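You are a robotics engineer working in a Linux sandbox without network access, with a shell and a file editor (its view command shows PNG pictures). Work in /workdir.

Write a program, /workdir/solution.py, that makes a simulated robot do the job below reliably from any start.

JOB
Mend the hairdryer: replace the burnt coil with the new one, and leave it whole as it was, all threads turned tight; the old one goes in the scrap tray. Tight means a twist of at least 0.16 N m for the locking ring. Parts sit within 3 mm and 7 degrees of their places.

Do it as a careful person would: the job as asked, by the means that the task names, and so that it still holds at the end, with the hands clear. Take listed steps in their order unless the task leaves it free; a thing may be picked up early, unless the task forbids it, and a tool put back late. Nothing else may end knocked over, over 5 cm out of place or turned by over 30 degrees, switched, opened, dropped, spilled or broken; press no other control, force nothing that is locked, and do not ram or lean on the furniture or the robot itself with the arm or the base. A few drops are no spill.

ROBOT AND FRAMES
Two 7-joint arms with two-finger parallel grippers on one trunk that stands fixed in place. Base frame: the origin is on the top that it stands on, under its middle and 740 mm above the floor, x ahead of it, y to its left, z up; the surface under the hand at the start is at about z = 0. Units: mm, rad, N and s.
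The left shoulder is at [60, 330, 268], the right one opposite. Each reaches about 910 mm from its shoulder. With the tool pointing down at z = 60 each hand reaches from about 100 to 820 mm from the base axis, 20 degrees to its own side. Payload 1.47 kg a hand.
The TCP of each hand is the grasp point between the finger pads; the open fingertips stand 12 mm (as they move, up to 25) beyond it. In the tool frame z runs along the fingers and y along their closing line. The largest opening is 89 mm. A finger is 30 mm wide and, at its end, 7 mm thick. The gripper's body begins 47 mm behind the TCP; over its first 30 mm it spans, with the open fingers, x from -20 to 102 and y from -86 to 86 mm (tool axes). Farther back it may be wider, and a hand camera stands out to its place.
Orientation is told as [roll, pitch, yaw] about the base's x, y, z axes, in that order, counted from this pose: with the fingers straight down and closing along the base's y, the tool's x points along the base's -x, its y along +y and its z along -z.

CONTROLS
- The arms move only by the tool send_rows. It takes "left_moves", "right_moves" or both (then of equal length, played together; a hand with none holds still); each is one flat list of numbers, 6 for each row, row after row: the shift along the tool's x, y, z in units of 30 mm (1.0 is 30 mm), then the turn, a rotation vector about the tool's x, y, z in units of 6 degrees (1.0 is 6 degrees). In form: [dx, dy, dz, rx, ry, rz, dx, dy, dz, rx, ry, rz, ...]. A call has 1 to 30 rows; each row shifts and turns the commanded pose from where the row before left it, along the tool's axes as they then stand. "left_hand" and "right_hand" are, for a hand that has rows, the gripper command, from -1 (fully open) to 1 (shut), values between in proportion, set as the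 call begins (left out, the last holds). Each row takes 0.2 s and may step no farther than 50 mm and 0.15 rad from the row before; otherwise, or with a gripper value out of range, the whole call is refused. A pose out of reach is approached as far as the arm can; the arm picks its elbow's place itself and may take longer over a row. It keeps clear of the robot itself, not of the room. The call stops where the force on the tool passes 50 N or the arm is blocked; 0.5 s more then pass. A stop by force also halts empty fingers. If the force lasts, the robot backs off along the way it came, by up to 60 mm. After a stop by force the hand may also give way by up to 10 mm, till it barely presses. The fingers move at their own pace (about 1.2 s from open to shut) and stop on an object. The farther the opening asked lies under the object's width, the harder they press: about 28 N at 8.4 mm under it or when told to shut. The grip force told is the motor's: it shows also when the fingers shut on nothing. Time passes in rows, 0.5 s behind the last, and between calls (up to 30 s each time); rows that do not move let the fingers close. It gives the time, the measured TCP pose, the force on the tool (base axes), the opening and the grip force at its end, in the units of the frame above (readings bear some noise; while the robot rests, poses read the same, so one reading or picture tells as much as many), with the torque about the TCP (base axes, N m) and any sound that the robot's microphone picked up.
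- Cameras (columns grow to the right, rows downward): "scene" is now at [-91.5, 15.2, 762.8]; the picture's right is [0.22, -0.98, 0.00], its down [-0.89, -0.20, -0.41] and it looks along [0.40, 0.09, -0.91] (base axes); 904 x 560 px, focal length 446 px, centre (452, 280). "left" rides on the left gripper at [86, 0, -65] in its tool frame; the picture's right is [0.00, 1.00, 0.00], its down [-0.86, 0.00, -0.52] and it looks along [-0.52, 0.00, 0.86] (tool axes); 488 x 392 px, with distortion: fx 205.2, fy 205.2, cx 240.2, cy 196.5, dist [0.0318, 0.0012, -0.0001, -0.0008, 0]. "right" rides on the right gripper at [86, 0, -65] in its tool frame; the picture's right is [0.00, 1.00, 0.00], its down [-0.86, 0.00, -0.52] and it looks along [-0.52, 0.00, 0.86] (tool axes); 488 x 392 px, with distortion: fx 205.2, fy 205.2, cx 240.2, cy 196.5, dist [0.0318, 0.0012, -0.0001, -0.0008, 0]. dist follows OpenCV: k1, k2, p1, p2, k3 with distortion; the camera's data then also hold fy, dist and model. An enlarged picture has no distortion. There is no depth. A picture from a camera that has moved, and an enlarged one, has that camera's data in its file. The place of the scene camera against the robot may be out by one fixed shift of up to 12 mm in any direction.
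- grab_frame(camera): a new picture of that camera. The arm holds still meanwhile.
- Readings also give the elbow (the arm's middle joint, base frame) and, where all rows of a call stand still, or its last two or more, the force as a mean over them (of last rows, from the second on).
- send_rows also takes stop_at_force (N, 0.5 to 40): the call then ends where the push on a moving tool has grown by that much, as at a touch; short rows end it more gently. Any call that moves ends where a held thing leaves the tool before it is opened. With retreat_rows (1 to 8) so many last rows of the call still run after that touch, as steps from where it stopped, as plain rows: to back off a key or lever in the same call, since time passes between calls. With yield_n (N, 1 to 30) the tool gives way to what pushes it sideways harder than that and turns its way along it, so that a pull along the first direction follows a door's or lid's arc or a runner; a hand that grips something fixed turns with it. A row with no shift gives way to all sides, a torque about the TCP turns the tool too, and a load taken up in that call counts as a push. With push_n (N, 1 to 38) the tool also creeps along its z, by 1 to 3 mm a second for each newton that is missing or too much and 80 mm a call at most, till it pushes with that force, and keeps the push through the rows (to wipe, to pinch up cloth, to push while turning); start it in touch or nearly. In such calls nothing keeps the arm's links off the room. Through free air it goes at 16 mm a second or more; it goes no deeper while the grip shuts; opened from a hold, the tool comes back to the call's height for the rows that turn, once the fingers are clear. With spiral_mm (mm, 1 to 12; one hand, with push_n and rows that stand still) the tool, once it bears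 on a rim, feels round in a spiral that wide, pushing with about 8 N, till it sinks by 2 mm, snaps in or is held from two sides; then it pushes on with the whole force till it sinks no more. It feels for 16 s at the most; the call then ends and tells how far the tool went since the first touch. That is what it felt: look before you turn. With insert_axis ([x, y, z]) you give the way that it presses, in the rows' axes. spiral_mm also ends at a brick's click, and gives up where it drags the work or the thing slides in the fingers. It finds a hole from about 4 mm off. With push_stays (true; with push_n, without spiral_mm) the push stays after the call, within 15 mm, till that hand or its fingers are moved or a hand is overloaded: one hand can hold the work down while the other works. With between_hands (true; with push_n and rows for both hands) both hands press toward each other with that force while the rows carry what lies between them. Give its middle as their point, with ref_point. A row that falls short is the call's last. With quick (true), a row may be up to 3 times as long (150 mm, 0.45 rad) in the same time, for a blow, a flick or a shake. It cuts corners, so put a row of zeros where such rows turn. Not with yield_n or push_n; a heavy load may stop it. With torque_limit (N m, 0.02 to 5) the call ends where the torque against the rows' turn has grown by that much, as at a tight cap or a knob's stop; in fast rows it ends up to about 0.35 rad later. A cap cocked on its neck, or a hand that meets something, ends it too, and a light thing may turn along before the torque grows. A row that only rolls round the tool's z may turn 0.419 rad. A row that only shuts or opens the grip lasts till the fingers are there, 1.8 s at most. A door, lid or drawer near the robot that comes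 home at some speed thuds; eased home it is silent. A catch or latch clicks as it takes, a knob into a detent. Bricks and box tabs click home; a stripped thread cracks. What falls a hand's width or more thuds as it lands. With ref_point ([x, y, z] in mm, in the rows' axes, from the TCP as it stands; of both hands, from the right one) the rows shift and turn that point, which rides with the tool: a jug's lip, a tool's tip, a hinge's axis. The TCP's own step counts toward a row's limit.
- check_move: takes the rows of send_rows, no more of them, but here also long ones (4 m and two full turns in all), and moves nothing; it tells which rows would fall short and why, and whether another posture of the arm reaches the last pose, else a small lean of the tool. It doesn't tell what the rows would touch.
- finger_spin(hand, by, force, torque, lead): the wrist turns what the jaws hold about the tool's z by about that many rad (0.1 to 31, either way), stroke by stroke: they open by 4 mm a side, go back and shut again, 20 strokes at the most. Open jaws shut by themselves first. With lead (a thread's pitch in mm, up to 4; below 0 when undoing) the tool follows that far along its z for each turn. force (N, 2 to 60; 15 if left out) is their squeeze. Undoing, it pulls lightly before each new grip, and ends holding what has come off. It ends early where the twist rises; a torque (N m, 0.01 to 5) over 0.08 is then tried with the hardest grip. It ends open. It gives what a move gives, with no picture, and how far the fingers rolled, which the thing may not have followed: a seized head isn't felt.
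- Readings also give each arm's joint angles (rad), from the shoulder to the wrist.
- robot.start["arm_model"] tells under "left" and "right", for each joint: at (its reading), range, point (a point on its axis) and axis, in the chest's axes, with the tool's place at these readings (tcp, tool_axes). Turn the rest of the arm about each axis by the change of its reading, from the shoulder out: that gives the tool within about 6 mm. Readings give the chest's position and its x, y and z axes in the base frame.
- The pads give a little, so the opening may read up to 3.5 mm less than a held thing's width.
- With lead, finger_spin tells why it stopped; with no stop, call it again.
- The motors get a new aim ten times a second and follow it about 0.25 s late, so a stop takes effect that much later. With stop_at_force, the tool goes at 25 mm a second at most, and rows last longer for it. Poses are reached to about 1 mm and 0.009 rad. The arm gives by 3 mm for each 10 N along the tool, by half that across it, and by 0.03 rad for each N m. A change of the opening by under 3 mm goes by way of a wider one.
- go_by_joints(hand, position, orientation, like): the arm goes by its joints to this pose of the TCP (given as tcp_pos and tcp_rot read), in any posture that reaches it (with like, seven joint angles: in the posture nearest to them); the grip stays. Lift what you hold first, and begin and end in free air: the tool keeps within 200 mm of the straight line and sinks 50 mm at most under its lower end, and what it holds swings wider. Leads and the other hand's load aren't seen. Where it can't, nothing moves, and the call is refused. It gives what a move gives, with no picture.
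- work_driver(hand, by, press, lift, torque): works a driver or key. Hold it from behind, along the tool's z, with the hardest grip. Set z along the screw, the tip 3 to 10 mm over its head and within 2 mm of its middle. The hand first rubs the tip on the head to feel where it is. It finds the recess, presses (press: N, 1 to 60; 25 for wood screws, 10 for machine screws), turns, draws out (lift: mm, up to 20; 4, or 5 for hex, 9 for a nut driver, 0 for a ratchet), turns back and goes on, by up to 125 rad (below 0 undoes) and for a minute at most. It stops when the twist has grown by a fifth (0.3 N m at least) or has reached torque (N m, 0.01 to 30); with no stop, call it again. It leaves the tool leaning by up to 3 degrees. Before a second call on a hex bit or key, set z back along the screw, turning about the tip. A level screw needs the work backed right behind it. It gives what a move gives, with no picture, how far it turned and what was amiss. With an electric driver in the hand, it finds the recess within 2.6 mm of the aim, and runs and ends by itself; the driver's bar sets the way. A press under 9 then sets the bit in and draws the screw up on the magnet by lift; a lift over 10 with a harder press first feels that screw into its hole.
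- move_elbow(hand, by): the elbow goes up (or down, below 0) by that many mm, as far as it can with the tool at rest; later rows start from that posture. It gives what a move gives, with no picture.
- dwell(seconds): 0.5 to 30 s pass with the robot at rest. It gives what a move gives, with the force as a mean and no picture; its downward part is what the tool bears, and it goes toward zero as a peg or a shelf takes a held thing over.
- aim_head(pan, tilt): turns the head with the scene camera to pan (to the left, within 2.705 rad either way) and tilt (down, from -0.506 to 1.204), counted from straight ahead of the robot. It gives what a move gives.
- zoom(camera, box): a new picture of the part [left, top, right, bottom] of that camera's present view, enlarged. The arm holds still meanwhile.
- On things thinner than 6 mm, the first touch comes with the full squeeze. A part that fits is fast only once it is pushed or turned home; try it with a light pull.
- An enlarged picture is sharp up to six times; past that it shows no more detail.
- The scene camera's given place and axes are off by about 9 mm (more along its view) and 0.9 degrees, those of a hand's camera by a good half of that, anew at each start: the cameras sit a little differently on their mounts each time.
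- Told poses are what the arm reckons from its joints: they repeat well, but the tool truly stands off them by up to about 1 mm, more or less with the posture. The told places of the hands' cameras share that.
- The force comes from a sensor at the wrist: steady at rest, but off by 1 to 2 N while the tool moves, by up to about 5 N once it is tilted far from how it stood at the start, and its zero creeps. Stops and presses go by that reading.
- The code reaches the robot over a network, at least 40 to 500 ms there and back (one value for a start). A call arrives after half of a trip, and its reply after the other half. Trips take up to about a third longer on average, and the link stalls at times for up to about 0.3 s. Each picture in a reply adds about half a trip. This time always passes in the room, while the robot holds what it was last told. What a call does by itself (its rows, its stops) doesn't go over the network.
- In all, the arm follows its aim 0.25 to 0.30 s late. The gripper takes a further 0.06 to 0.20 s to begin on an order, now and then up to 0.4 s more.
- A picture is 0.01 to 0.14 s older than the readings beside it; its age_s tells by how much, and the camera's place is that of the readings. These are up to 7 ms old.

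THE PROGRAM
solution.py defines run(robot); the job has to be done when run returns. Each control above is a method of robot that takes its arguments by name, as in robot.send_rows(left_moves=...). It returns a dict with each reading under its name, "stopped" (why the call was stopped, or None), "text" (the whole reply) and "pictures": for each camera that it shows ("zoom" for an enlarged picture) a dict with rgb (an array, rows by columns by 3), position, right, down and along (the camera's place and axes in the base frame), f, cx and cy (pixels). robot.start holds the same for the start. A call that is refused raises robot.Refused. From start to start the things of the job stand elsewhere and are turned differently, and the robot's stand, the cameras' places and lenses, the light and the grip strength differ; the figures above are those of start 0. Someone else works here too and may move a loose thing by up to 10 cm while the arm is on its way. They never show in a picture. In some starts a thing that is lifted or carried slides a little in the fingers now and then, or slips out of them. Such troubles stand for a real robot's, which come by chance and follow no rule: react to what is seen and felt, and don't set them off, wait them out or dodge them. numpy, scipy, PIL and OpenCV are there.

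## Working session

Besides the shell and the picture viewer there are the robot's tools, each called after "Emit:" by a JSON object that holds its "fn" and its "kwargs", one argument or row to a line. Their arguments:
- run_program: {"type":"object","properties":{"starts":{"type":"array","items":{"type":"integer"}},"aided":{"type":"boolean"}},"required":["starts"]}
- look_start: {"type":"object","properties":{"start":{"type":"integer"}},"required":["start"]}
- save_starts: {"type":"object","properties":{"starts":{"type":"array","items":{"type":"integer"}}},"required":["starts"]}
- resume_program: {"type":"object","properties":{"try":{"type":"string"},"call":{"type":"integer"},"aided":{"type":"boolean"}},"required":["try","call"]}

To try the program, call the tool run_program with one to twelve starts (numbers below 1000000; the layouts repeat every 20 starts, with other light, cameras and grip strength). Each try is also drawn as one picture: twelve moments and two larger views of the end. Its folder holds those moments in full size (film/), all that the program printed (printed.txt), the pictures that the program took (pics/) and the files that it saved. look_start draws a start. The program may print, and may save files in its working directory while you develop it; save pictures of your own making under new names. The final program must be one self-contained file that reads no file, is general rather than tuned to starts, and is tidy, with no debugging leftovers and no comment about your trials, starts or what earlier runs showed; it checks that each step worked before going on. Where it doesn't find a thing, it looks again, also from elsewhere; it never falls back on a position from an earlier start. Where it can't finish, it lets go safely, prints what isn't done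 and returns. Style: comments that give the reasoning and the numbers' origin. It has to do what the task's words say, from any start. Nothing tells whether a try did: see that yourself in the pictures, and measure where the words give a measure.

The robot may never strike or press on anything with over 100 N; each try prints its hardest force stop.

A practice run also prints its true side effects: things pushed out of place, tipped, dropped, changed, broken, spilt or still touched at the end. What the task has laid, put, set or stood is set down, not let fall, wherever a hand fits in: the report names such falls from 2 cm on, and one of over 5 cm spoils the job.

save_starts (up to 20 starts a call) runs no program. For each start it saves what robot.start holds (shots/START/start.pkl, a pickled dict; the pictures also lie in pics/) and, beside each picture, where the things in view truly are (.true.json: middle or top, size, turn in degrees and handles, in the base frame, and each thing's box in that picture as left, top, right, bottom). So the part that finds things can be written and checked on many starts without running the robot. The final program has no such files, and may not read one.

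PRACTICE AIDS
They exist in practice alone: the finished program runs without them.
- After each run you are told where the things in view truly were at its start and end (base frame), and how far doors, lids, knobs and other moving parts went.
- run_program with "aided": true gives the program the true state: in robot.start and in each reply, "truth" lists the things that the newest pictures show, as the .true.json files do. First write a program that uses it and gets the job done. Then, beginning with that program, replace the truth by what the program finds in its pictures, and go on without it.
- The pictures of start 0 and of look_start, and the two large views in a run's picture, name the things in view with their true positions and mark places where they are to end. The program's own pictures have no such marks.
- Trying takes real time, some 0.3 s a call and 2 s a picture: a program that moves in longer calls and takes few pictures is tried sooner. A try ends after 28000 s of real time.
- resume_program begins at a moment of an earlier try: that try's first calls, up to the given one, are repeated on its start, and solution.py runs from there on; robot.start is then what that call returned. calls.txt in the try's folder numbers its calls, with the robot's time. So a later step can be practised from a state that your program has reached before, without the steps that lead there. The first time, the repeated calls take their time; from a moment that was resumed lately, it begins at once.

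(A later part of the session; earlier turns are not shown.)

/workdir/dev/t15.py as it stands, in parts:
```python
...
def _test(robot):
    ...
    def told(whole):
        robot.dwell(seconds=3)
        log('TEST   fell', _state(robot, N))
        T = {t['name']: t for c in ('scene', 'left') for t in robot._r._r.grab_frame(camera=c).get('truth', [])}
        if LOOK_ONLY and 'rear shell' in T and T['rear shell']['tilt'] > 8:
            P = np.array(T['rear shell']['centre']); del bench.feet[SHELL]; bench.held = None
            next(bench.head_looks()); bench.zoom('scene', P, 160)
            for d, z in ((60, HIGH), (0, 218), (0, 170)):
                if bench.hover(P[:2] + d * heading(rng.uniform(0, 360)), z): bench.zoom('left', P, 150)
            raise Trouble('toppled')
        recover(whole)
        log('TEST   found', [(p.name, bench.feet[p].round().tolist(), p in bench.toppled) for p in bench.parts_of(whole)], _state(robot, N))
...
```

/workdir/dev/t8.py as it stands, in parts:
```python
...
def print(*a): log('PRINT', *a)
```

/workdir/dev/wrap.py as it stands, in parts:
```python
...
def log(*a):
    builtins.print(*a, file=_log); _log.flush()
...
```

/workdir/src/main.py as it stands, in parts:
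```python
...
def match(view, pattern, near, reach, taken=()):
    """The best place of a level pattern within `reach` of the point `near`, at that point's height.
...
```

Emit:
{"fn": "run_program", "kwargs": {
  "starts": [112,113,114,115,116,117,118,119,120,121,125,130]
}}

```text
start 112: the program ran to its end; ended at 645 s after 314 calls; force stops 0; side effects: none; picture: runs/071_start112/film.png
truly, at the start (base frame, mm): coil middle [85.0, 58.0, 27.0], turned 129.0 degrees; rear shell middle [315.0, 209.0, 114.0], turned -135.0 degrees; locking ring middle [315.0, 209.0, 74.0], turned -135.0 degrees; scrap top [95.0, -110.0, 4.0], turned -135.0 degrees; leaflet middle [523.0, -37.0, 133.0], turned -148.0 degrees; jam pot middle [350.0, 513.0, 18.0], turned -149.0 degrees
truly, at the end (base frame, mm): heat shield middle [316.0, 208.0, 77.0], turned -135.0 degrees; fan motor middle [316.0, 208.0, 123.0], turned -135.0 degrees; fan wheel middle [316.0, 208.0, 138.0], turned -135.0 degrees; rear shell middle [315.0, 209.0, 114.0], turned -134.0 degrees; locking ring middle [315.0, 209.0, 74.0], turned -106.0 degrees; burnt coil middle [96.0, -112.0, 31.0], turned -135.0 degrees; scrap top [95.0, -110.0, 4.0], turned -135.0 degrees; jam pot middle [350.0, 513.0, 18.0], turned -149.0 degrees
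The locking ring took a twist of 0.55 N m.
The hairdryer is mended, and the burnt coil is in the scrap tray.

start 113: the program ran to its end; ended at 641 s after 422 calls; force stops 0; side effects: none; picture: runs/071_start113/film.png
truly, at the start (base frame, mm): coil middle [152.0, 260.0, 27.0], turned -101.0 degrees; rear shell middle [279.0, 173.0, 114.0], turned -135.0 degrees; locking ring middle [279.0, 173.0, 74.0], turned -135.0 degrees; scrap top [60.0, -145.0, 4.0], turned -135.0 degrees; jam pot middle [315.0, 477.0, 18.0], turned -148.0 degrees; leaflet middle [541.0, 58.0, 133.0], turned -131.0 degrees
truly, at the end (base frame, mm): heat shield middle [280.0, 173.0, 77.0], turned -135.0 degrees; fan motor middle [280.0, 173.0, 123.0], turned -135.0 degrees; fan wheel middle [279.0, 173.0, 138.0], turned -135.0 degrees; rear shell middle [280.0, 173.0, 114.0], turned -135.0 degrees; locking ring middle [279.0, 173.0, 74.0], turned -108.0 degrees; burnt coil middle [60.0, -147.0, 31.0], turned -136.0 degrees; scrap top [60.0, -145.0, 4.0], turned -135.0 degrees; jam pot middle [315.0, 477.0, 18.0], turned -148.0 degrees
The locking ring took a twist of 0.49 N m.
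The hairdryer is mended, and the burnt coil is in the scrap tray.

start 114: the simulator could not run this start; take another

start 115: the program ran to its end; ended at 518 s after 300 calls; force stops 0; side effects: none; picture: runs/071_start115/film.png
truly, at the start (base frame, mm): coil middle [212.0, 197.0, 27.0], turned 174.0 degrees; rear shell middle [279.0, 102.0, 114.0], turned -135.0 degrees; locking ring middle [279.0, 102.0, 74.0], turned -135.0 degrees; scrap top [101.0, -111.0, 4.0], turned 135.0 degrees; leaflet middle [512.0, -43.0, 133.0], turned -118.0 degrees; jam pot middle [315.0, 407.0, 18.0], turned -149.0 degrees; scrap tray middle [101.0, -111.0, 15.0], turned 135.0 degrees
truly, at the end (base frame, mm): heat shield middle [280.0, 102.0, 77.0], turned -136.0 degrees; fan motor middle [280.0, 102.0, 123.0], turned -135.0 degrees; fan wheel middle [280.0, 102.0, 138.0], turned -136.0 degrees; rear shell middle [279.0, 102.0, 114.0], turned -134.0 degrees; locking ring middle [279.0, 102.0, 74.0], turned -98.0 degrees; burnt coil middle [103.0, -111.0, 31.0], turned 165.0 degrees; scrap top [101.0, -111.0, 4.0], turned 135.0 degrees; jam pot middle [315.0, 407.0, 18.0], turned -149.0 degrees
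The locking ring took a twist of 0.44 N m.
The hairdryer is mended, and the burnt coil is in the scrap tray.

start 116: the program ran to its end; ended at 487 s after 291 calls; force stops 0; side effects: none; picture: runs/071_start116/film.png
truly, at the start (base frame, mm): coil middle [230.0, 141.0, 27.0], turned -175.0 degrees; rear shell middle [421.0, 244.0, 114.0], turned -135.0 degrees; locking ring middle [421.0, 244.0, 74.0], turned -135.0 degrees; scrap top [202.0, -74.0, 4.0], turned -135.0 degrees; leaflet middle [528.0, -5.0, 133.0], turned -136.0 degrees; jam pot middle [456.0, 548.0, 18.0], turned -149.0 degrees; scrap tray middle [202.0, -74.0, 15.0], turned -135.0 degrees
truly, at the end (base frame, mm): heat shield middle [421.0, 244.0, 77.0], turned -140.0 degrees; fan motor middle [421.0, 244.0, 123.0], turned -138.0 degrees; fan wheel middle [421.0, 244.0, 138.0], turned -138.0 degrees; rear shell middle [421.0, 244.0, 114.0], turned -135.0 degrees; locking ring middle [421.0, 244.0, 74.0], turned -107.0 degrees; burnt coil middle [203.0, -76.0, 31.0], turned -135.0 degrees; scrap top [202.0, -74.0, 4.0], turned -135.0 degrees; jam pot middle [456.0, 548.0, 18.0], turned -149.0 degrees
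The locking ring took a twist of 1.00 N m.
The hairdryer is mended, and the burnt coil is in the scrap tray.

start 117: the program ran to its end; ended at 622 s after 309 calls; force stops 0; side effects: none; picture: runs/071_start117/film.png
truly, at the start (base frame, mm): coil middle [26.0, 135.0, 27.0], turned 143.0 degrees; rear shell middle [279.0, 173.0, 114.0], turned -135.0 degrees; locking ring middle [279.0, 173.0, 74.0], turned -135.0 degrees; scrap top [60.0, -145.0, 4.0], turned -135.0 degrees; leaflet middle [538.0, 17.0, 133.0], turned -136.0 degrees; jam pot middle [315.0, 477.0, 18.0], turned -149.0 degrees
truly, at the end (base frame, mm): heat shield middle [279.0, 172.0, 77.0], turned -136.0 degrees; fan motor middle [279.0, 172.0, 123.0], turned -136.0 degrees; fan wheel middle [279.0, 172.0, 138.0], turned -135.0 degrees; rear shell middle [279.0, 173.0, 114.0], turned -130.0 degrees; locking ring middle [279.0, 173.0, 74.0], turned -96.0 degrees; burnt coil middle [60.0, -147.0, 31.0], turned -137.0 degrees; scrap top [60.0, -145.0, 4.0], turned -135.0 degrees; jam pot middle [315.0, 477.0, 18.0], turned -149.0 degrees
The locking ring took a twist of 0.71 N m.
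The hairdryer is mended, and the burnt coil is in the scrap tray.

start 118: the program ran to its end; ended at 510 s after 292 calls; force stops 0; side effects: none; picture: runs/071_start118/film.png
truly, at the start (base frame, mm): coil middle [364.0, 24.0, 27.0], turned -15.0 degrees; rear shell middle [350.0, 173.0, 114.0], turned -135.0 degrees; locking ring middle [350.0, 173.0, 74.0], turned -135.0 degrees; scrap top [131.0, -145.0, 4.0], turned -135.0 degrees; leaflet middle [640.0, 7.0, 133.0], turned -141.0 degrees; jam pot middle [385.0, 477.0, 18.0], turned -149.0 degrees
truly, at the end (base frame, mm): heat shield middle [351.0, 173.0, 77.0], turned -134.0 degrees; fan motor middle [351.0, 173.0, 123.0], turned -135.0 degrees; fan wheel middle [351.0, 173.0, 138.0], turned -135.0 degrees; rear shell middle [350.0, 173.0, 114.0], turned -134.0 degrees; locking ring middle [350.0, 173.0, 74.0], turned -106.0 degrees; burnt coil middle [132.0, -147.0, 31.0], turned -135.0 degrees; scrap top [131.0, -145.0, 4.0], turned -135.0 degrees; jam pot middle [385.0, 477.0, 18.0], turned -149.0 degrees
The locking ring took a twist of 0.61 N m.
The hairdryer is mended, and the burnt coil is in the scrap tray.

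start 119: the program ran to its end; ended at 574 s after 292 calls; force stops 0; side effects: none; picture: runs/071_start119/film.png
truly, at the start (base frame, mm): coil middle [206.0, 16.0, 27.0], turned 99.0 degrees; rear shell middle [350.0, 173.0, 114.0], turned -135.0 degrees; locking ring middle [350.0, 173.0, 74.0], turned -135.0 degrees; scrap top [131.0, -145.0, 4.0], turned -135.0 degrees; leaflet middle [619.0, 38.0, 133.0], turned -152.0 degrees; jam pot middle [385.0, 477.0, 18.0], turned -149.0 degrees
truly, at the end (base frame, mm): heat shield middle [350.0, 172.0, 77.0], turned -140.0 degrees; fan motor middle [350.0, 172.0, 123.0], turned -138.0 degrees; fan wheel middle [350.0, 172.0, 138.0], turned -137.0 degrees; rear shell middle [350.0, 173.0, 114.0], turned -134.0 degrees; locking ring middle [350.0, 173.0, 74.0], turned -110.0 degrees; burnt coil middle [133.0, -146.0, 31.0], turned -132.0 degrees; scrap top [131.0, -145.0, 4.0], turned -135.0 degrees; jam pot middle [385.0, 477.0, 18.0], turned -149.0 degrees
The locking ring took a twist of 0.77 N m.
The hairdryer is mended, and the burnt coil is in the scrap tray.

start 120: the program ran to its end; ended at 586 s after 327 calls; force stops 0; side effects: none; picture: runs/071_start120/film.png
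truly, at the start (base frame, mm): coil middle [162.0, 265.0, 27.0], turned -152.0 degrees; rear shell middle [315.0, 279.0, 114.0], turned -135.0 degrees; locking ring middle [315.0, 279.0, 74.0], turned -135.0 degrees; scrap top [150.0, 32.0, 4.0], turned 53.0 degrees; leaflet middle [438.0, -40.0, 133.0], turned -127.0 degrees; jam pot middle [350.0, 583.0, 18.0], turned -149.0 degrees; scrap tray middle [150.0, 32.0, 15.0], turned 53.0 degrees
truly, at the end (base frame, mm): heat shield middle [316.0, 279.0, 77.0], turned -135.0 degrees; fan motor middle [316.0, 279.0, 123.0], turned -135.0 degrees; fan wheel middle [316.0, 279.0, 138.0], turned -135.0 degrees; rear shell middle [315.0, 279.0, 114.0], turned -135.0 degrees; locking ring middle [315.0, 279.0, 74.0], turned -109.0 degrees; burnt coil middle [150.0, 30.0, 31.0], turned -135.0 degrees; scrap top [150.0, 32.0, 4.0], turned 53.0 degrees; jam pot middle [350.0, 583.0, 18.0], turned -149.0 degrees
The locking ring took a twist of 0.75 N m.
The hairdryer is mended, and the burnt coil is in the scrap tray.

start 121: the program ran to its end; ended at 524 s after 316 calls; force stops 0; side effects: none; picture: runs/071_start121/film.png
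truly, at the start (base frame, mm): coil middle [91.0, 150.0, 27.0], turned -108.0 degrees; rear shell middle [350.0, 173.0, 114.0], turned -135.0 degrees; locking ring middle [350.0, 173.0, 74.0], turned -135.0 degrees; scrap top [235.0, -58.0, 4.0], turned -25.0 degrees; leaflet middle [562.0, -34.0, 133.0], turned -135.0 degrees; jam pot middle [385.0, 477.0, 18.0], turned -149.0 degrees; scrap tray middle [235.0, -58.0, 15.0], turned -25.0 degrees
truly, at the end (base frame, mm): heat shield middle [351.0, 173.0, 77.0], turned -135.0 degrees; fan motor middle [351.0, 173.0, 123.0], turned -135.0 degrees; fan wheel middle [351.0, 173.0, 138.0], turned -135.0 degrees; rear shell middle [350.0, 174.0, 114.0], turned -135.0 degrees; locking ring middle [350.0, 173.0, 74.0], turned -108.0 degrees; burnt coil middle [235.0, -58.0, 31.0], turned 165.0 degrees; scrap top [235.0, -58.0, 4.0], turned -25.0 degrees; jam pot middle [385.0, 477.0, 18.0], turned -149.0 degrees
Once more: the new coil is no longer where it was.
The locking ring took a twist of 0.92 N m.
The hairdryer is mended, and the burnt coil is in the scrap tray.

start 125: the program ran to its end; ended at 522 s after 328 calls; force stops 0; side effects: none; picture: runs/071_start125/film.png
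truly, at the start (base frame, mm): coil middle [169.0, 255.0, 27.0], turned 132.0 degrees; rear shell middle [350.0, 173.0, 114.0], turned -135.0 degrees; locking ring middle [350.0, 173.0, 74.0], turned -135.0 degrees; scrap top [131.0, -145.0, 4.0], turned -135.0 degrees; leaflet middle [581.0, 79.0, 133.0], turned -142.0 degrees; jam pot middle [385.0, 477.0, 18.0], turned -149.0 degrees; scrap tray middle [131.0, -145.0, 15.0], turned -135.0 degrees
truly, at the end (base frame, mm): heat shield middle [351.0, 173.0, 77.0], turned -135.0 degrees; fan motor middle [351.0, 173.0, 123.0], turned -135.0 degrees; fan wheel middle [351.0, 173.0, 138.0], turned -135.0 degrees; rear shell middle [350.0, 173.0, 114.0], turned -135.0 degrees; locking ring middle [350.0, 173.0, 74.0], turned -109.0 degrees; burnt coil middle [132.0, -145.0, 31.0], turned -135.0 degrees; scrap top [131.0, -145.0, 4.0], turned -135.0 degrees; jam pot middle [385.0, 477.0, 18.0], turned -149.0 degrees
Once more: the new coil is no longer where it was.
The locking ring took a twist of 0.58 N m.
The hairdryer is mended, and the burnt coil is in the scrap tray.

start 130: the program ran to its end; ended at 652 s after 377 calls; force stops 0; side effects: none; picture: runs/071_start130/film.png
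truly, at the start (base frame, mm): coil middle [183.0, 216.0, 27.0], turned 111.0 degrees; rear shell middle [279.0, 173.0, 114.0], turned -135.0 degrees; locking ring middle [279.0, 173.0, 74.0], turned -135.0 degrees; scrap top [60.0, -145.0, 4.0], turned -135.0 degrees; jam pot middle [315.0, 477.0, 18.0], turned -149.0 degrees; leaflet middle [507.0, 84.0, 133.0], turned -124.0 degrees
truly, at the end (base frame, mm): heat shield middle [279.0, 174.0, 77.0], turned -135.0 degrees; fan motor middle [279.0, 174.0, 123.0], turned -135.0 degrees; fan wheel middle [279.0, 173.0, 138.0], turned -135.0 degrees; rear shell middle [280.0, 173.0, 114.0], turned -135.0 degrees; locking ring middle [279.0, 173.0, 74.0], turned -112.0 degrees; burnt coil middle [61.0, -145.0, 31.0], turned -136.0 degrees; scrap top [60.0, -145.0, 4.0], turned -135.0 degrees; jam pot middle [315.0, 477.0, 18.0], turned -149.0 degrees; leaflet middle [507.0, 84.0, 133.0], turned -124.0 degrees
The locking ring took a twist of 0.65 N m.
The hairdryer is mended, and the burnt coil is in the scrap tray.
```

```bash
cd /workdir && n=0; for d in runs/0{32,38,39,43,48,53,64,67,71}_start*; do [ -f $d/printed.txt ] || continue; n=$((n+1)); p=$(grep -v "took a twist" $d/printed.txt | tr '\n' ' ' | sed 's/The hairdryer is mended.*/OK/' | cut -c1-230); [ "$p" != "OK" ] && echo "$(basename $d): $p"; done; echo $n runs; for s in 221 222 223 224 226 229 230 231 232 233 235 236; do for r in 062 063; do f=runs/${r}_start$s/log.txt; [ -f $f ] && grep -h "^TEST drop\|^TEST   fell" $f | sed -E 's/TEST drop rear shell at//; s/ wide 3//; s/TEST   fell//' | cut -c1-75 | paste - - | sed "s/^/$r $s/"; done; done
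```

```text
032_start2: Once more: the motor stack slipped from the fingers. OK
032_start37: Once more: the motor stack slipped from the fingers. Stopped: the motor stack is not to be seen anywhere. Not done: take out fan, motor and heat shield; put the burnt coil in the scrap tray; fit the new coil; put back heat shield,
032_start40: Once more: the motor stack does not stand as it was put. OK
038_start37: Once more: the burnt coil slipped from the fingers. OK
038_start40: Once more: the new coil is no longer where it was. Once more: the new coil caught on its way up. OK
038_start53: Once more: the new coil is no longer where it was. OK
039_start64: Once more: the rear shell caught on its way up. Once more: the motor stack slipped from the fingers. Stopped: the motor stack is not to be seen anywhere. Not done: put back heat shield, motor and fan; put on the rear shell; tighte
043_start64: Once more: the jaws did not get hold of the heat shield. Once more: the motor does not stand as it was put. Once more: the rear shell slipped from the fingers. le)     ~~~~~~~~~~~~^^^^^^^   File "solution.py", line 1306, in recove
048_start78: Once more: the motor stack slipped from the fingers. Stopped: the arm stopped on its way: stopped in row 10 (left hand): the held thing left the tool; the commanded pose is now the measured one. Not done: take out fan, motor and h
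053_start84: Once more: the new coil slipped from the fingers. Once more: the new coil slipped from the fingers. Once more: a piece fell from the fingers. OK
053_start87: Once more: the new coil is no longer where it was. OK
053_start91: Once more: the motor stack slipped from the fingers. Stopped: the motor is not to be seen anywhere. Not done: put back heat shield, motor and fan; put on the rear shell; tighten the locking ring. 
064_start1025: Once more: the rear shell slipped from the fingers. Once more: the new coil is no longer where it was. OK
067_start101: Once more: the new coil slipped from the fingers. OK
071_start121: Once more: the new coil is no longer where it was. OK
071_start125: Once more: the new coil is no longer where it was. OK
91 runs
062 221 [349. 173. 248.]	  shell[350, 173, 114]t0 g ring[350, 173, 83]t0
062 221  shell[351, 174, 114]t0 g ring[350, 173, 83]t0	 [397. 230. 237.]
062 221  shell[448, 284, 28]t95 g ring[428, 262, 30]t91  wheel[350, 173, 138]t0  m	
063 221 [369. 194. 267.]	  shell[500, 320, 28]t87 g ring[477, 309, 30]t90  wheel[350, 173, 138]t0  m
063 221 [418. 272.  70.]	
062 222 [421. 244. 194.]	  shell[421, 244, 114]t0 g ring[421, 244, 83]t0
062 222  shell[421, 244, 114]t0 g ring[421, 244, 83]t0	  shell[421, 244, 114]t0 g ring[421, 244, 83]t0
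062 222 [461. 323. 167.]	  shell[461, 326, 39]t0 g ring[461, 326, 9]t0  wheel[421, 244, 138]t0  moto
062 222  shell[421, 244, 114]t0 g ring[421, 244, 83]t0	  shell[421, 244, 114]t0 g ring[421, 244, 83]t0
062 222  shell[421, 244, 114]t0 g ring[421, 244, 83]t0	  shell[421, 244, 114]t0 g ring[421, 244, 83]t0
062 222  shell[421, 244, 114]t0 g ring[421, 244, 83]t0	 [460. 319. 217.]
062 222  shell[460, 319, 39]t0 g ring[460, 319, 9]t0  wheel[421, 244, 138]t0  moto	  shell[421, 244, 114]t0 g ring[421, 244, 83]t0
062 222  shell[421, 244, 114]t0 g ring[421, 244, 83]t0	  shell[421, 244, 114]t0 g ring[421, 244, 83]t0
062 222  shell[422, 244, 114]t0 g ring[421, 244, 83]t0	 [421. 244. 251.]
062 222  shell[424, 244, 114]t0 g ring[424, 244, 83]t1  wheel[423, 244, 138]t0  mo	
062 223 [456. 306.  94.]	
062 224 [393. 225. 247.]	  shell[457, 271, 29]t96 g ring[443, 257, 30]t90  wheel[350, 173, 138]t0  m
063 224 [388. 218. 257.]	  shell[466, 274, 28]t95 g ring[452, 247, 30]t92  wheel[350, 173, 138]t0  m
063 224 [410. 273.  79.]	 [393. 225. 247.]
063 224  shell[453, 285, 28]t95 g ring[432, 263, 30]t90  wheel[349, 172, 138]t0  m	 [415. 277.  93.]
062 226 [420. 244. 184.]	  shell[421, 244, 114]t0 g ring[421, 244, 83]t0
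062 226  shell[421, 244, 114]t0 g ring[421, 244, 83]t0	  shell[421, 244, 114]t0 g ring[421, 244, 83]t0
062 226 [471. 353. 117.]	  shell[472, 351, 39]t0 g ring[473, 352, 9]t0  wheel[421, 243, 138]t0  moto
062 226  shell[421, 244, 114]t0 g ring[421, 244, 83]t0	  shell[421, 244, 114]t0 g ring[421, 244, 83]t0
062 226 [421. 244. 168.]	  shell[420, 244, 114]t0 g ring[421, 244, 83]t0  wheel[421, 244, 138]t0  mo
062 226  shell[421, 244, 114]t0 g ring[421, 244, 83]t0	  shell[421, 244, 114]t0 g ring[421, 244, 83]t0
062 226  shell[420, 244, 114]t0 g ring[421, 244, 83]t0	  shell[421, 244, 114]t0 g ring[421, 244, 83]t0
062 226  shell[421, 244, 114]t0 g ring[421, 244, 83]t0	  shell[421, 244, 114]t0 g ring[421, 244, 83]t0
062 226  shell[421, 244, 114]t0 g ring[421, 244, 83]t0	  shell[421, 244, 114]t0 g ring[421, 244, 83]t0
062 226  shell[421, 244, 114]t0 g ring[421, 244, 83]t0	  shell[421, 244, 114]t0 g ring[421, 244, 83]t0
062 226  shell[421, 244, 114]t0 g ring[421, 244, 83]t0	  shell[421, 244, 114]t0 g ring[421, 244, 83]t0
062 229 [382. 212. 257.]	  shell[414, 244, 28]t94 g ring[390, 217, 30]t90  wheel[350, 173, 138]t0  m
063 229 [391. 227. 247.]	  shell[451, 279, 28]t95 g ring[426, 258, 30]t90  wheel[350, 173, 138]t0  m
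063 229 [403. 242. 107.]	  shell[400, 251, 39]t0 g ring[400, 251, 9]t0  wheel[350, 173, 138]t0  moto
063 229 [382. 212. 257.]	  shell[396, 266, 28]t94 g ring[371, 239, 30]t90  wheel[350, 173, 138]t0  m
063 229 [397. 269. 127.]	  shell[462, 245, 28]t94 g ring[451, 210, 30]t90  wheel[350, 173, 138]t0  m
062 230 [324. 256. 177.]	  shell[367, 328, 27]t95 g ring[344, 302, 31]t93  wheel[279, 173, 138]t0  m
063 230 [314. 232. 247.]	  shell[400, 288, 28]t94 g ring[363, 278, 30]t90  wheel[279, 173, 138]t0  m
062 231 [397. 337. 127.]	  shell[397, 340, 39]t0 g ring[397, 341, 9]t0  wheel[350, 244, 138]t0  moto
062 231 [350. 244. 192.]	  shell[350, 244, 114]t0 g ring[350, 244, 83]t0  wheel[350, 244, 138]t0  mo
062 231  shell[351, 244, 114]t0 g ring[350, 244, 83]t0	 [350. 244. 180.]
062 231  shell[350, 244, 114]t0 g ring[350, 244, 83]t0  wheel[350, 244, 138]t0  mo	  shell[351, 244, 114]t0 g ring[350, 244, 83]t0
062 231 [350. 244. 143.]	  shell[351, 244, 114]t0 g ring[350, 244, 83]t0
062 231  shell[351, 244, 114]t0 g ring[350, 244, 83]t0	  shell[350, 244, 114]t0 g ring[350, 244, 83]t0
062 231  shell[350, 244, 114]t0 g ring[350, 244, 83]t0	 [389. 315. 197.]
062 231  shell[395, 322, 39]t0 g ring[396, 322, 9]t0  wheel[351, 244, 137]t0  moto	
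062 232 [315. 207. 209.]	  shell[315, 208, 114]t0 g ring[315, 209, 83]t0
062 232  shell[315, 208, 114]t0 g ring[315, 209, 83]t0	  shell[315, 208, 114]t0 g ring[315, 209, 83]t0
062 232  shell[315, 208, 114]t0 g ring[315, 209, 83]t0	  shell[315, 209, 114]t0 g ring[315, 209, 83]t0
062 232  shell[315, 209, 114]t0 g ring[315, 209, 83]t0	  shell[315, 209, 114]t0 g ring[315, 209, 83]t0
062 232  shell[315, 209, 114]t0 g ring[315, 209, 83]t0	  shell[315, 209, 114]t0 g ring[315, 209, 83]t0
062 232  shell[315, 209, 114]t0 g ring[315, 209, 83]t0	  shell[315, 208, 114]t0 g ring[315, 209, 83]t0
062 232  shell[315, 208, 114]t0 g ring[315, 209, 83]t0	
063 233 [289. 187. 267.]	  shell[379, 267, 28]t87 g ring[356, 259, 30]t90  wheel[279, 172, 138]t0  m
063 233 [371. 210. 227.]	  shell[345, 211, 46]t151 g ring[337, 199, 17]t164  wheel[279, 172, 138]t0 
063 235 [303. 128. 267.]	  shell[377, 216, 40]t118 g ring[367, 201, 9]t180  wheel[279, 102, 138]t0  
063 235  shell[376, 217, 40]t119 g ring[367, 201, 9]t180  wheel[279, 102, 138]t0  	  shell[350, 226, 41]t90 g ring[342, 213, 9]t180  wheel[279, 102, 138]t0  m
063 235  shell[363, 202, 41]t96 g ring[345, 208, 9]t180  wheel[279, 102, 138]t0  m	
063 236 [436. 269. 267.]	  shell[547, 428, 28]t87 g ring[526, 402, 30]t90  wheel[421, 244, 138]t0  m
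063 236 [490. 343.  88.]	
```

```bash
cd /workdir && python3 - <<'EOF'
import re,glob,collections,numpy as np
S=collections.defaultdict(list)
for f in glob.glob('runs/0[4-7]*/log.txt'):
    if not re.search(r'/(048|053|064|071|070)_',f): continue
    ctx=''
    for l in open(f):
        if m:=re.match(r'\[\d+\] (zoom|grab_frame) (\S+)',l): ctx='/'.join(x for x in m[2].split('/') if x not in('zoom','picture'))
        elif m:=re.match(r'\s+(match\S*) (\S+) (\S+)',l): S[(ctx.split('/')[-2:][0] if 'look_for' in ctx else ctx,m[2])].append((float(m[3]),f.split('/')[1]))
for k,v in sorted(S.items()):
    if len(v)>20:
        v.sort(); print(k,len(v),'min',v[:3],'p10',v[len(v)//10][0],'med',v[len(v)//2][0],'max',v[-1][0])
EOF
```

```text
('close_up', 'GRILLE') 48 min [(0.83, '053_start84'), (0.84, '048_start74'), (0.84, '071_start117')] p10 0.85 med 0.86 max 0.88
('close_up/look_round', 'STAR') 47 min [(0.1, '048_start73'), (0.1, '048_start74'), (0.1, '053_start90')] p10 0.1 med 0.13 max 0.19
('find', 'BURNT_STAR') 98 min [(0.56, '070_start262'), (0.58, '048_start73'), (0.59, '048_start71')] p10 0.61 med 0.69 max 0.88
('find', 'DISC') 52 min [(0.19, '053_start91'), (0.31, '048_start78'), (0.38, '048_start78')] p10 0.41 med 0.48 max 0.58
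('find', 'GRILLE') 108 min [(0.77, '070_start263'), (0.79, '053_start87'), (0.8, '048_start80')] p10 0.81 med 0.84 max 0.89
('find', 'HUB') 128 min [(0.04, '053_start91'), (0.18, '053_start91'), (0.19, '053_start91')] p10 0.23 med 0.63 max 0.76
('find', 'MOTOR_SIDE') 26 min [(0.1, '053_start91'), (0.19, '053_start91'), (0.27, '053_start91')] p10 0.27 med 0.69 max 0.74
('find', 'MOUTH') 26 min [(0.29, '053_start91'), (0.37, '048_start78'), (0.37, '048_start78')] p10 0.37 med 0.41 max 0.88
('find', 'STAR') 89 min [(0.2, '064_start1025'), (0.2, '071_start121'), (0.21, '053_start87')] p10 0.33 med 0.77 max 0.85
('fit', 'GRILLE') 48 min [(0.82, '064_start1054'), (0.83, '048_start74'), (0.83, '053_start83')] p10 0.83 med 0.85 max 0.87
('fit', 'HUB') 48 min [(0.62, '064_start220'), (0.62, '070_start263'), (0.62, '071_start125')] p10 0.65 med 0.7 max 0.78
('fit', 'STAR') 49 min [(0.55, '070_start270'), (0.6, '053_start83'), (0.6, '053_start88')] p10 0.61 med 0.69 max 0.81
('line_up', 'BURNT_STAR') 49 min [(0.51, '070_start262'), (0.54, '064_start1051'), (0.56, '048_start75')] p10 0.56 med 0.62 max 0.68
('line_up', 'GRILLE') 103 min [(0.81, '048_start74'), (0.82, '048_start76'), (0.82, '053_start82')] p10 0.83 med 0.85 max 0.87
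('line_up', 'HUB') 99 min [(0.61, '071_start125'), (0.62, '071_start119'), (0.63, '070_start263')] p10 0.65 med 0.7 max 0.77
('line_up', 'STAR') 74 min [(0.05, '071_start121'), (0.12, '053_start87'), (0.15, '064_start1025')] p10 0.61 med 0.69 max 0.84
('look_round/head_looks', 'other') 153 min [(0.69, '070_start262'), (0.69, '070_start262'), (0.7, '070_start262')] p10 0.78 med 0.83 max 0.9
('open_up/look_round', 'STAR') 110 min [(0.1, '048_start74'), (0.1, '053_start90'), (0.1, '053_start97')] p10 0.11 med 0.74 max 0.89
('places/scan_for', 'DISC') 72 min [(0.11, '048_start78'), (0.23, '053_start91'), (0.24, '048_start78')] p10 0.28 med 0.4 max 0.85
('places/scan_for', 'HUB') 36 min [(0.1, '053_start91'), (0.11, '053_start91'), (0.13, '053_start91')] p10 0.13 med 0.19 max 0.31
('places/scan_for', 'MOTOR_SIDE') 36 min [(0.09, '053_start91'), (0.15, '053_start91'), (0.15, '053_start91')] p10 0.18 med 0.43 max 0.72
('places/scan_for', 'MOUTH') 36 min [(0.06, '048_start78'), (0.2, '048_start78'), (0.21, '048_start78')] p10 0.21 med 0.34 max 0.4
('places/scan_for', 'SHIELD_SIDE') 36 min [(0.09, '048_start78'), (0.09, '048_start78'), (0.1, '048_start78')] p10 0.16 med 0.47 max 0.7
('scrap', 'BURNT_STAR') 49 min [(0.65, '053_start82'), (0.69, '053_start81'), (0.69, '070_start262')] p10 0.7 med 0.77 max 0.84
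('set_aside', 'GRILLE') 50 min [(0.81, '071_start117'), (0.82, '048_start78'), (0.82, '064_start1013')] p10 0.83 med 0.84 max 0.86
('set_aside', 'HUB') 49 min [(0.65, '048_start74'), (0.65, '064_start1033'), (0.65, '064_start220')] p10 0.67 med 0.7 max 0.78
('survey/calibrate', 'GRILLE') 150 min [(0.83, '070_start263'), (0.84, '071_start125'), (0.85, '048_start69')] p10 0.86 med 0.87 max 0.9
('survey/find_dryer', 'GRILLE') 50 min [(0.82, '053_start88'), (0.83, '048_start76'), (0.83, '048_start77')] p10 0.83 med 0.85 max 0.87
('survey/look_round', 'STAR') 100 min [(0.1, '048_start74'), (0.1, '053_start90'), (0.1, '053_start97')] p10 0.11 med 0.74 max 0.89
```

```bash
cd /workdir && wc -l src/main.py && sed -n 1,330p src/main.py
```

```text
1431 src/main.py
"""Replace the burnt coil of a hairdryer and close it again.

The dryer stands nose down in a fixture. From the top: the rear shell, held by a locking ring; under
it the fan, motor and heat shield, which lift out as one stack; under those the coil. The left arm
does all the work, and the right one stands aside. Units: mm, degrees, N, N m; base frame.
"""
from collections import defaultdict, namedtuple
from functools import lru_cache, partial
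from itertools import product

import cv2
import numpy as np
from scipy.ndimage import maximum_filter1d
from scipy.optimize import least_squares
from scipy.spatial.transform import Rotation


class Trouble(Exception):
    """The job cannot go on."""


class Mishap(Trouble):
    """A part is not where it should be; taking it up again may put that right."""


def rotation(rotvec):
    return Rotation.from_rotvec(rotvec).as_matrix()


def heading(degrees):
    return np.array([np.cos(np.radians(degrees)), np.sin(np.radians(degrees))])


def bearing(vector):
    return np.degrees(np.arctan2(vector[1], vector[0]))


def wrap(degrees):
    return (degrees + 180) % 360 - 180


def apart(a, b):
    """Distance between two points as seen from above."""
    return np.hypot(a[0] - b[0], a[1] - b[1])


# ---------------------------------------------------------------------------------------- seeing

class View:
    """A picture with its camera. `mount` is the camera's true shift and turn against the told one."""

    def __init__(self, picture, mount):
        told = np.column_stack([picture[key] for key in ("right", "down", "along")])
        self.picture = picture
        self.origin = picture["position"] + told @ mount[:3]
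        self.axes = told @ rotation(mount[3:])
        self.rgb = picture["rgb"].astype(np.float32)
        self.size = np.array(self.rgb.shape[1::-1])
        self.focal = np.array([picture["f"], picture.get("fy", picture["f"])])
        self.centre = np.array([picture["cx"], picture["cy"]]) - 0.5
        self.dist = picture.get("dist", np.zeros(5))

    def local(self, points):
        return (np.asarray(points) - self.origin) @ self.axes

    def pixel(self, points):
        local = self.local(points)
        depth = np.maximum(local[..., 2], 1e-3)
        x, y = local[..., 0] / depth, local[..., 1] / depth
        k1, k2, p1, p2 = self.dist[:4]
        rr = np.minimum(x * x + y * y, 9)  # far outside the picture the lens model means nothing
        gain = 1 + k1 * rr + k2 * rr * rr
        bent = np.stack([x * gain + 2 * p1 * x * y + p2 * (rr + 2 * x * x),
                         y * gain + p1 * (rr + 2 * y * y) + 2 * p2 * x * y], axis=-1)
        return self.centre + self.focal * bent

    def at_height(self, point, z):
        """Where the line of sight through `point` passes the height z."""
        ray = np.asarray(point) - self.origin
        return self.origin + ray * (z - self.origin[2]) / ray[2]

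    def plan(self, centre, reach, step):
        """The level plane through `centre` drawn to scale: colours, places, and what is in view."""
        ticks = np.arange(-round(reach / step), round(reach / step) + 1) * step
        x, y = np.meshgrid(centre[0] + ticks, centre[1] + ticks)
        points = np.dstack([x, y, np.full_like(x, centre[2])])
        pixels = self.pixel(points).astype(np.float32)
        seen = ((pixels >= 0) & (pixels <= self.size - 1)).all(axis=-1)
        rgb = cv2.remap(self.rgb, pixels, None, cv2.INTER_LINEAR, borderMode=cv2.BORDER_REPLICATE)
        return rgb, points, seen


# A pattern is a flat face drawn to scale: shade(x, y) is 1 where it is light, 0 where it is dark and
# nan where it does not matter. Matching is by normalised correlation, so exposure and tint drop out.
Pattern = namedtuple("Pattern", "shade radius step channel angles sure")
# What has no telling face is matched as a solid of revolution, its foot tilted up by `tilt`. Its sections
# are (start, end, radius, shade), counted toward the foot from the point that is to be found.
Solid = namedtuple("Solid", "sections tilt channel sure")
Hit = namedtuple("Hit", "score point angle")


def grille_shade(x, y):
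    """The rear shell's top: light bars every 4 mm from r = 3.7, and a rim from r = 22 to 25."""
    r = np.hypot(x, y)
    return np.where(r < 24.7, (r > 22) | (r > 2) & (np.abs((r - 1.7) % 4 - 2) < 0.9), np.nan)


def star_shade(x, y):
    """A coil's top: three crossed mica plates, 1.8 mm thick."""
    off = np.min([np.abs(x * s - y * c) for c, s in map(heading, (0, 60, 120))], axis=0)
    return np.where((np.hypot(x, y) < 15) & (off < 2.6), off < 0.9, np.nan)


def hub_shade(x, y):
    """The fan's top: hub and rim. The blades between them may stand any way."""
    r = np.hypot(x, y)
    light = (r > 2.2) & (r < 6) | (r > 17.7) & (r < 19)
    return np.where((r < 7.5) | (r > 16) & (r < 20), light, np.nan)


def disc_shade(x, y):
    """The motor without the fan: a steel face, 24 mm across, lighter than what is round it."""
    r = np.hypot(x, y)
    return np.select([r < 8.5, r < 11.5, r < 12.3, r < 15], [np.nan, 1, np.nan, 0], np.nan)


def mouth_shade(x, y):
    """The heat shield without the motor: a light rim round a dark bore."""
    r = np.hypot(x, y)
    return np.select([r < 10, r < 17.2, r < 20.5, r < 24], [np.nan, 0, 1, 0.5], np.nan)


def leaflet_shade(x, y):
    """The leaflet's front edge, 420 mm long, with the card at x > 0 and bare table before it."""
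    card = (x > 0) & (np.abs(y) < 210)
    return np.where((x > -40) & (x < np.where(np.abs(y) < 200, 25, 0)) & (np.abs(y) < 240)
                    | (x >= 0) & (x < 15) & (np.abs(y) > 225) & (np.abs(y) < 260), card, np.nan)


def solid_shade(solid, eye, x, y):
    """A solid as a camera at `eye` sees it, foot toward +x, with 7 mm of table round it.
    Each line of sight is followed till it meets one of the sections."""
    c, s = heading(solid.tilt)
    drawn = np.full_like(x, np.nan)
    for height in np.arange(-45, 33, 2):
        ahead, aside = x + (eye[0] - x) * height / eye[2], y + (eye[1] - y) * height / eye[2]
        along, off_axis = c * ahead + s * height, np.hypot(aside, c * height - s * ahead)
        for start, end, radius, shade in solid.sections:
            miss = np.maximum(np.maximum(start - along, along - end), off_axis - radius)
            drawn[(miss < 7) & np.isnan(drawn)] = 0
            drawn[miss < 0] = shade
    return drawn


def lightness(rgb):
    return np.log(rgb[..., 1] + 20)


def steeliness(rgb):
    """Light and warm grey against the surroundings, clipped so that a faint edge counts like a glaring one."""
    grey = np.log(rgb[..., :2].min(axis=-1) + 20)
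    light = grey + 1.5 * (grey - np.log(rgb[..., 2] + 20))
    return np.clip(light - cv2.GaussianBlur(light, (0, 0), 7), -0.15, 0.15)


def sootiness(rgb):
    """Lightness of black things: what shines through their gaps counts no more than their lit edges."""
    return np.log(np.minimum(rgb[..., 1], 40) + 10)


def blackness(rgb):
    return -np.log(np.clip(rgb.max(axis=-1), 30, 80))


def yellowness(rgb):
    """High for mica and copper, but not for the red tray."""
    return np.clip(np.log((rgb[..., 1] + 10) / (rgb[..., 2] + 10)), -0.05, 0.25)


def orangeness(rgb):
    return (rgb[..., 0] - rgb[..., 2]) / 100


def redness(rgb):
    return np.log((rgb[..., 0] + 10) / (rgb[..., 1] + 10))


def warmth(rgb):
    """Red against blue, counted from the table's, which is the coolest large surface in view."""
    ratio = np.log((rgb[..., 0] + 10) / (rgb[..., 2] + 10))
    return ratio - np.percentile(ratio, 25)


def creaminess(rgb):
    return np.clip(warmth(rgb), 0, 0.3)


def greyness(rgb):
    """Above the bluish table for steel and black alike, whatever the light on them, and below it for orange."""
    warm = warmth(rgb)
    return 2 * (np.clip(warm, 0.03, 0.15) - np.clip(warm - 0.45, 0, 0.24))


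def whiteness(rgb):
    """Like greyness, but of the other sign where the grey is darker than the table."""
    light = lightness(rgb)
    return greyness(rgb) * np.clip(8 * (light - np.median(light) + 0.15), -1, 1)


# A match is sure midway between the score of a thing that is there and that of a chance likeness.
SURE = 0.38  # for a finely drawn face these are 0.5 or more, and under 0.25
SURE_STAR = 0.47  # the plates of a coil on its side look a little like its star
SURE_ROUND = 0.6  # any dark spot looks half like a bore, and any light one half like a disc
SURE_OUTLINE = 0.73  # an outline says less than a face: a fingertip of the hand scores up to 0.7
SURE_GREY = 0.79  # and many things are grey
GRILLE = Pattern(grille_shade, 25, 0.4, lightness, (0,), SURE)
STAR = Pattern(star_shade, 15, 0.4, lightness, range(0, 60, 4), SURE_STAR)
BURNT_STAR = STAR._replace(channel=sootiness)
HUB = Pattern(hub_shade, 20, 0.4, orangeness, (0,), SURE)
DISC = Pattern(disc_shade, 15, 0.4, steeliness, (0,), SURE_ROUND)
MOUTH = Pattern(mouth_shade, 24, 0.5, lightness, (0,), SURE_ROUND)
LEAFLET = Pattern(leaflet_shade, 265, 5, creaminess, range(-36, 37, 3), SURE)
# The motor is found at its flange. It lies on that and on its body's edge, or with the fan on, on the fan's.
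BODY_FLANGE_SPIGOT = (-24, -2, 12, 1), (-2, 2, 20.5, 1), (2, 6, 16.5, 1)
MOTOR_SIDE = Solid(((-40, -24, 2, 1), *BODY_FLANGE_SPIGOT), 23, greyness, SURE_GREY)
BLOWER_SIDE = Solid(((-39, -24, 19, -1), *BODY_FLANGE_SPIGOT), 3, greyness, SURE_GREY)
FAN_SIDE = Solid(((-7.5, 7.5, 19, 1),), 0, redness, SURE_OUTLINE)
SHIELD_SIDE = Solid(((-27.5, 27.5, 20.5, 1),), 0, creaminess, SURE_OUTLINE)
COIL_SIDE = Solid(((-27, 23, 16.5, 1), (23, 27, 20.5, 1)), 0, yellowness, SURE_OUTLINE)  # body, disc
BURNT_SIDE = COIL_SIDE._replace(channel=blackness)
SHELL_SIDE = Solid(((-39, 21, 25, 1), (21, 39, 31, -1)), 5, whiteness, SURE_GREY)  # body, ring


@lru_cache(maxsize=200)
def stencil(shade, radius, step, angle):
    """A pattern turned by `angle` as zero-mean weights and their mask, drawn 3 x finer for smooth edges."""
    cells = 2 * int(np.ceil(radius / step)) + 1
    ticks = (np.arange(3 * cells) - (3 * cells - 1) / 2) * step / 3
    x, y = np.meshgrid(ticks, ticks)
    c, s = heading(angle)
    drawn = shade(c * x + s * y, c * y - s * x).reshape(cells, 3, cells, 3).mean(axis=(1, 3))
    mask = np.isfinite(drawn)
    weights = np.where(mask, drawn - drawn[mask].mean(), 0)
    return (weights / np.linalg.norm(weights)).astype(np.float32), mask.astype(np.float32)


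def match(view, pattern, near, reach, taken=()):
    """The best place of a level pattern within `reach` of the point `near`, at that point's height.
    Places in or close by the boxes `taken` do not count."""
    if isinstance(pattern, Solid):
        return match_solid(view, pattern, near, reach, taken)
    rgb, points, _ = view.plan(near, reach + pattern.radius + pattern.step, pattern.step)
    image = pattern.channel(rgb).astype(np.float32)
    image -= image.mean()
    rim = int(np.ceil(pattern.radius / pattern.step))
    points = points[rim:-rim, rim:-rim]
    free = distance(points, taken) > 10
    best = Hit(-1, np.asarray(near), 0)
    for angle in pattern.angles:
        weights, mask = stencil(pattern.shade, pattern.radius, pattern.step, angle)
        fit, total, squares = (cv2.matchTemplate(a, b, cv2.TM_CCORR)
                               for a, b in ((image, weights), (image, mask), (image * image, mask)))
        # The added grain of 3 % keeps blank areas from scoring by chance.
        spread = np.maximum(squares - total ** 2 / mask.sum(), 0) + mask.sum() * 0.03 ** 2
        score = free * fit / np.sqrt(spread)
        row, col = np.unravel_index(score[1:-1, 1:-1].argmax(), np.subtract(score.shape, 2))
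        peak = score[row:row + 3, col:col + 3]
        if peak[1, 1] > best.score:
            between = [np.clip(0.5 * (a - c) / min(a - 2 * b + c, -1e-6), -1, 1)
                       for a, b, c in (peak[1], peak[:, 1])]
            best = Hit(float(peak[1, 1]), points[row + 1, col + 1] + np.r_[between, 0] * pattern.step, angle)
    return best


def match_by_size(view, pattern, near, reach, span):
    """Like match, but the height is free by `span` either way and follows from the apparent size."""
    step = 0.02 * (view.origin[2] - near[2])  # 2 % of size shifts a rim by a quarter of its width
    count = np.ceil(span / step)
    hit = max((match(view, pattern, view.at_height(near, near[2] + k * step), reach)
               for k in np.arange(-count, count + 1)), key=lambda h: h.score)
    return max((match(view, pattern, view.at_height(hit.point, hit.point[2] + k * step), 2)
                for k in np.linspace(-1, 1, 9)), key=lambda h: h.score)


def match_solid(view, solid, near, reach, taken):
    """Like match; the hit's angle is the way to the foot. How a solid looks depends on where it is,
    so it is drawn anew for the place of a first, rough hit."""
    size = max(solid.sections[-1][1], 27) + 27  # leaves room for the slant and the table round it

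    def best(near, reach, step, angles):
        eyes = ((view.origin - near) @ rotation([0, 0, np.radians(angle)]) for angle in angles)
        drawings = (Pattern(partial(solid_shade, solid, eye), size, step, solid.channel, (angle,), solid.sure)
                    for eye, angle in zip(eyes, angles))
        return max((match(view, drawn, near, reach, taken) for drawn in drawings), key=lambda hit: hit.score)

    rough = best(near, reach, 3, np.arange(0, 360, 15))
    return best(rough.point, 8, 1.5, rough.angle + np.r_[-12:13:3, 168:193:3])


class Plan:
    """A level plane drawn to scale, its colours counted from the table's."""
    STEP = 3

    def __init__(self, view, centre, reach):
        rgb, self.points, self.seen = view.plan(centre, reach, self.STEP)
        logs = np.log(cv2.GaussianBlur(rgb, (3, 3), 0) + 10)
        ratio = logs[..., 0] - logs[..., 2]
        coolest = self.seen & (ratio <= np.percentile(ratio[self.seen], 50))
        logs -= np.median(logs[coolest], axis=0)
        # Warmth: plate -0.12, table 0, white 0.22, card 0.3, and copper, gold or red over 0.5.
        self.warm = logs[..., 0] - logs[..., 2]
        self.red = logs[..., 0] - logs[..., 1]
        self.light = logs[..., 1]

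    def blobs(self, mask, least_area, join=0):
        """The patches of `mask` as arrays of xy, largest first; gaps up to `join` wide are bridged."""
        mask = (mask & self.seen).astype(np.uint8)
        bridge = np.ones((join // self.STEP | 1,) * 2, np.uint8)
        count, labels = cv2.connectedComponents(cv2.morphologyEx(mask, cv2.MORPH_CLOSE, bridge))
        found = [self.points[(labels == k) & (mask > 0)][:, :2] for k in range(1, count)]
        return sorted((xy for xy in found if len(xy) * self.STEP ** 2 >= least_area), key=len, reverse=True)

    def is_bare(self, xy, radius):
        """Whether nothing but table shows within `radius` of xy."""
        disc = np.linalg.norm(self.points[..., :2] - xy[:2], axis=-1) < radius
        table = self.seen & (np.abs(self.warm) < 0.09) & (np.abs(self.light) < 0.5)
        return disc.any() and table[disc].mean() > 0.98


def rectangle(xy):
```

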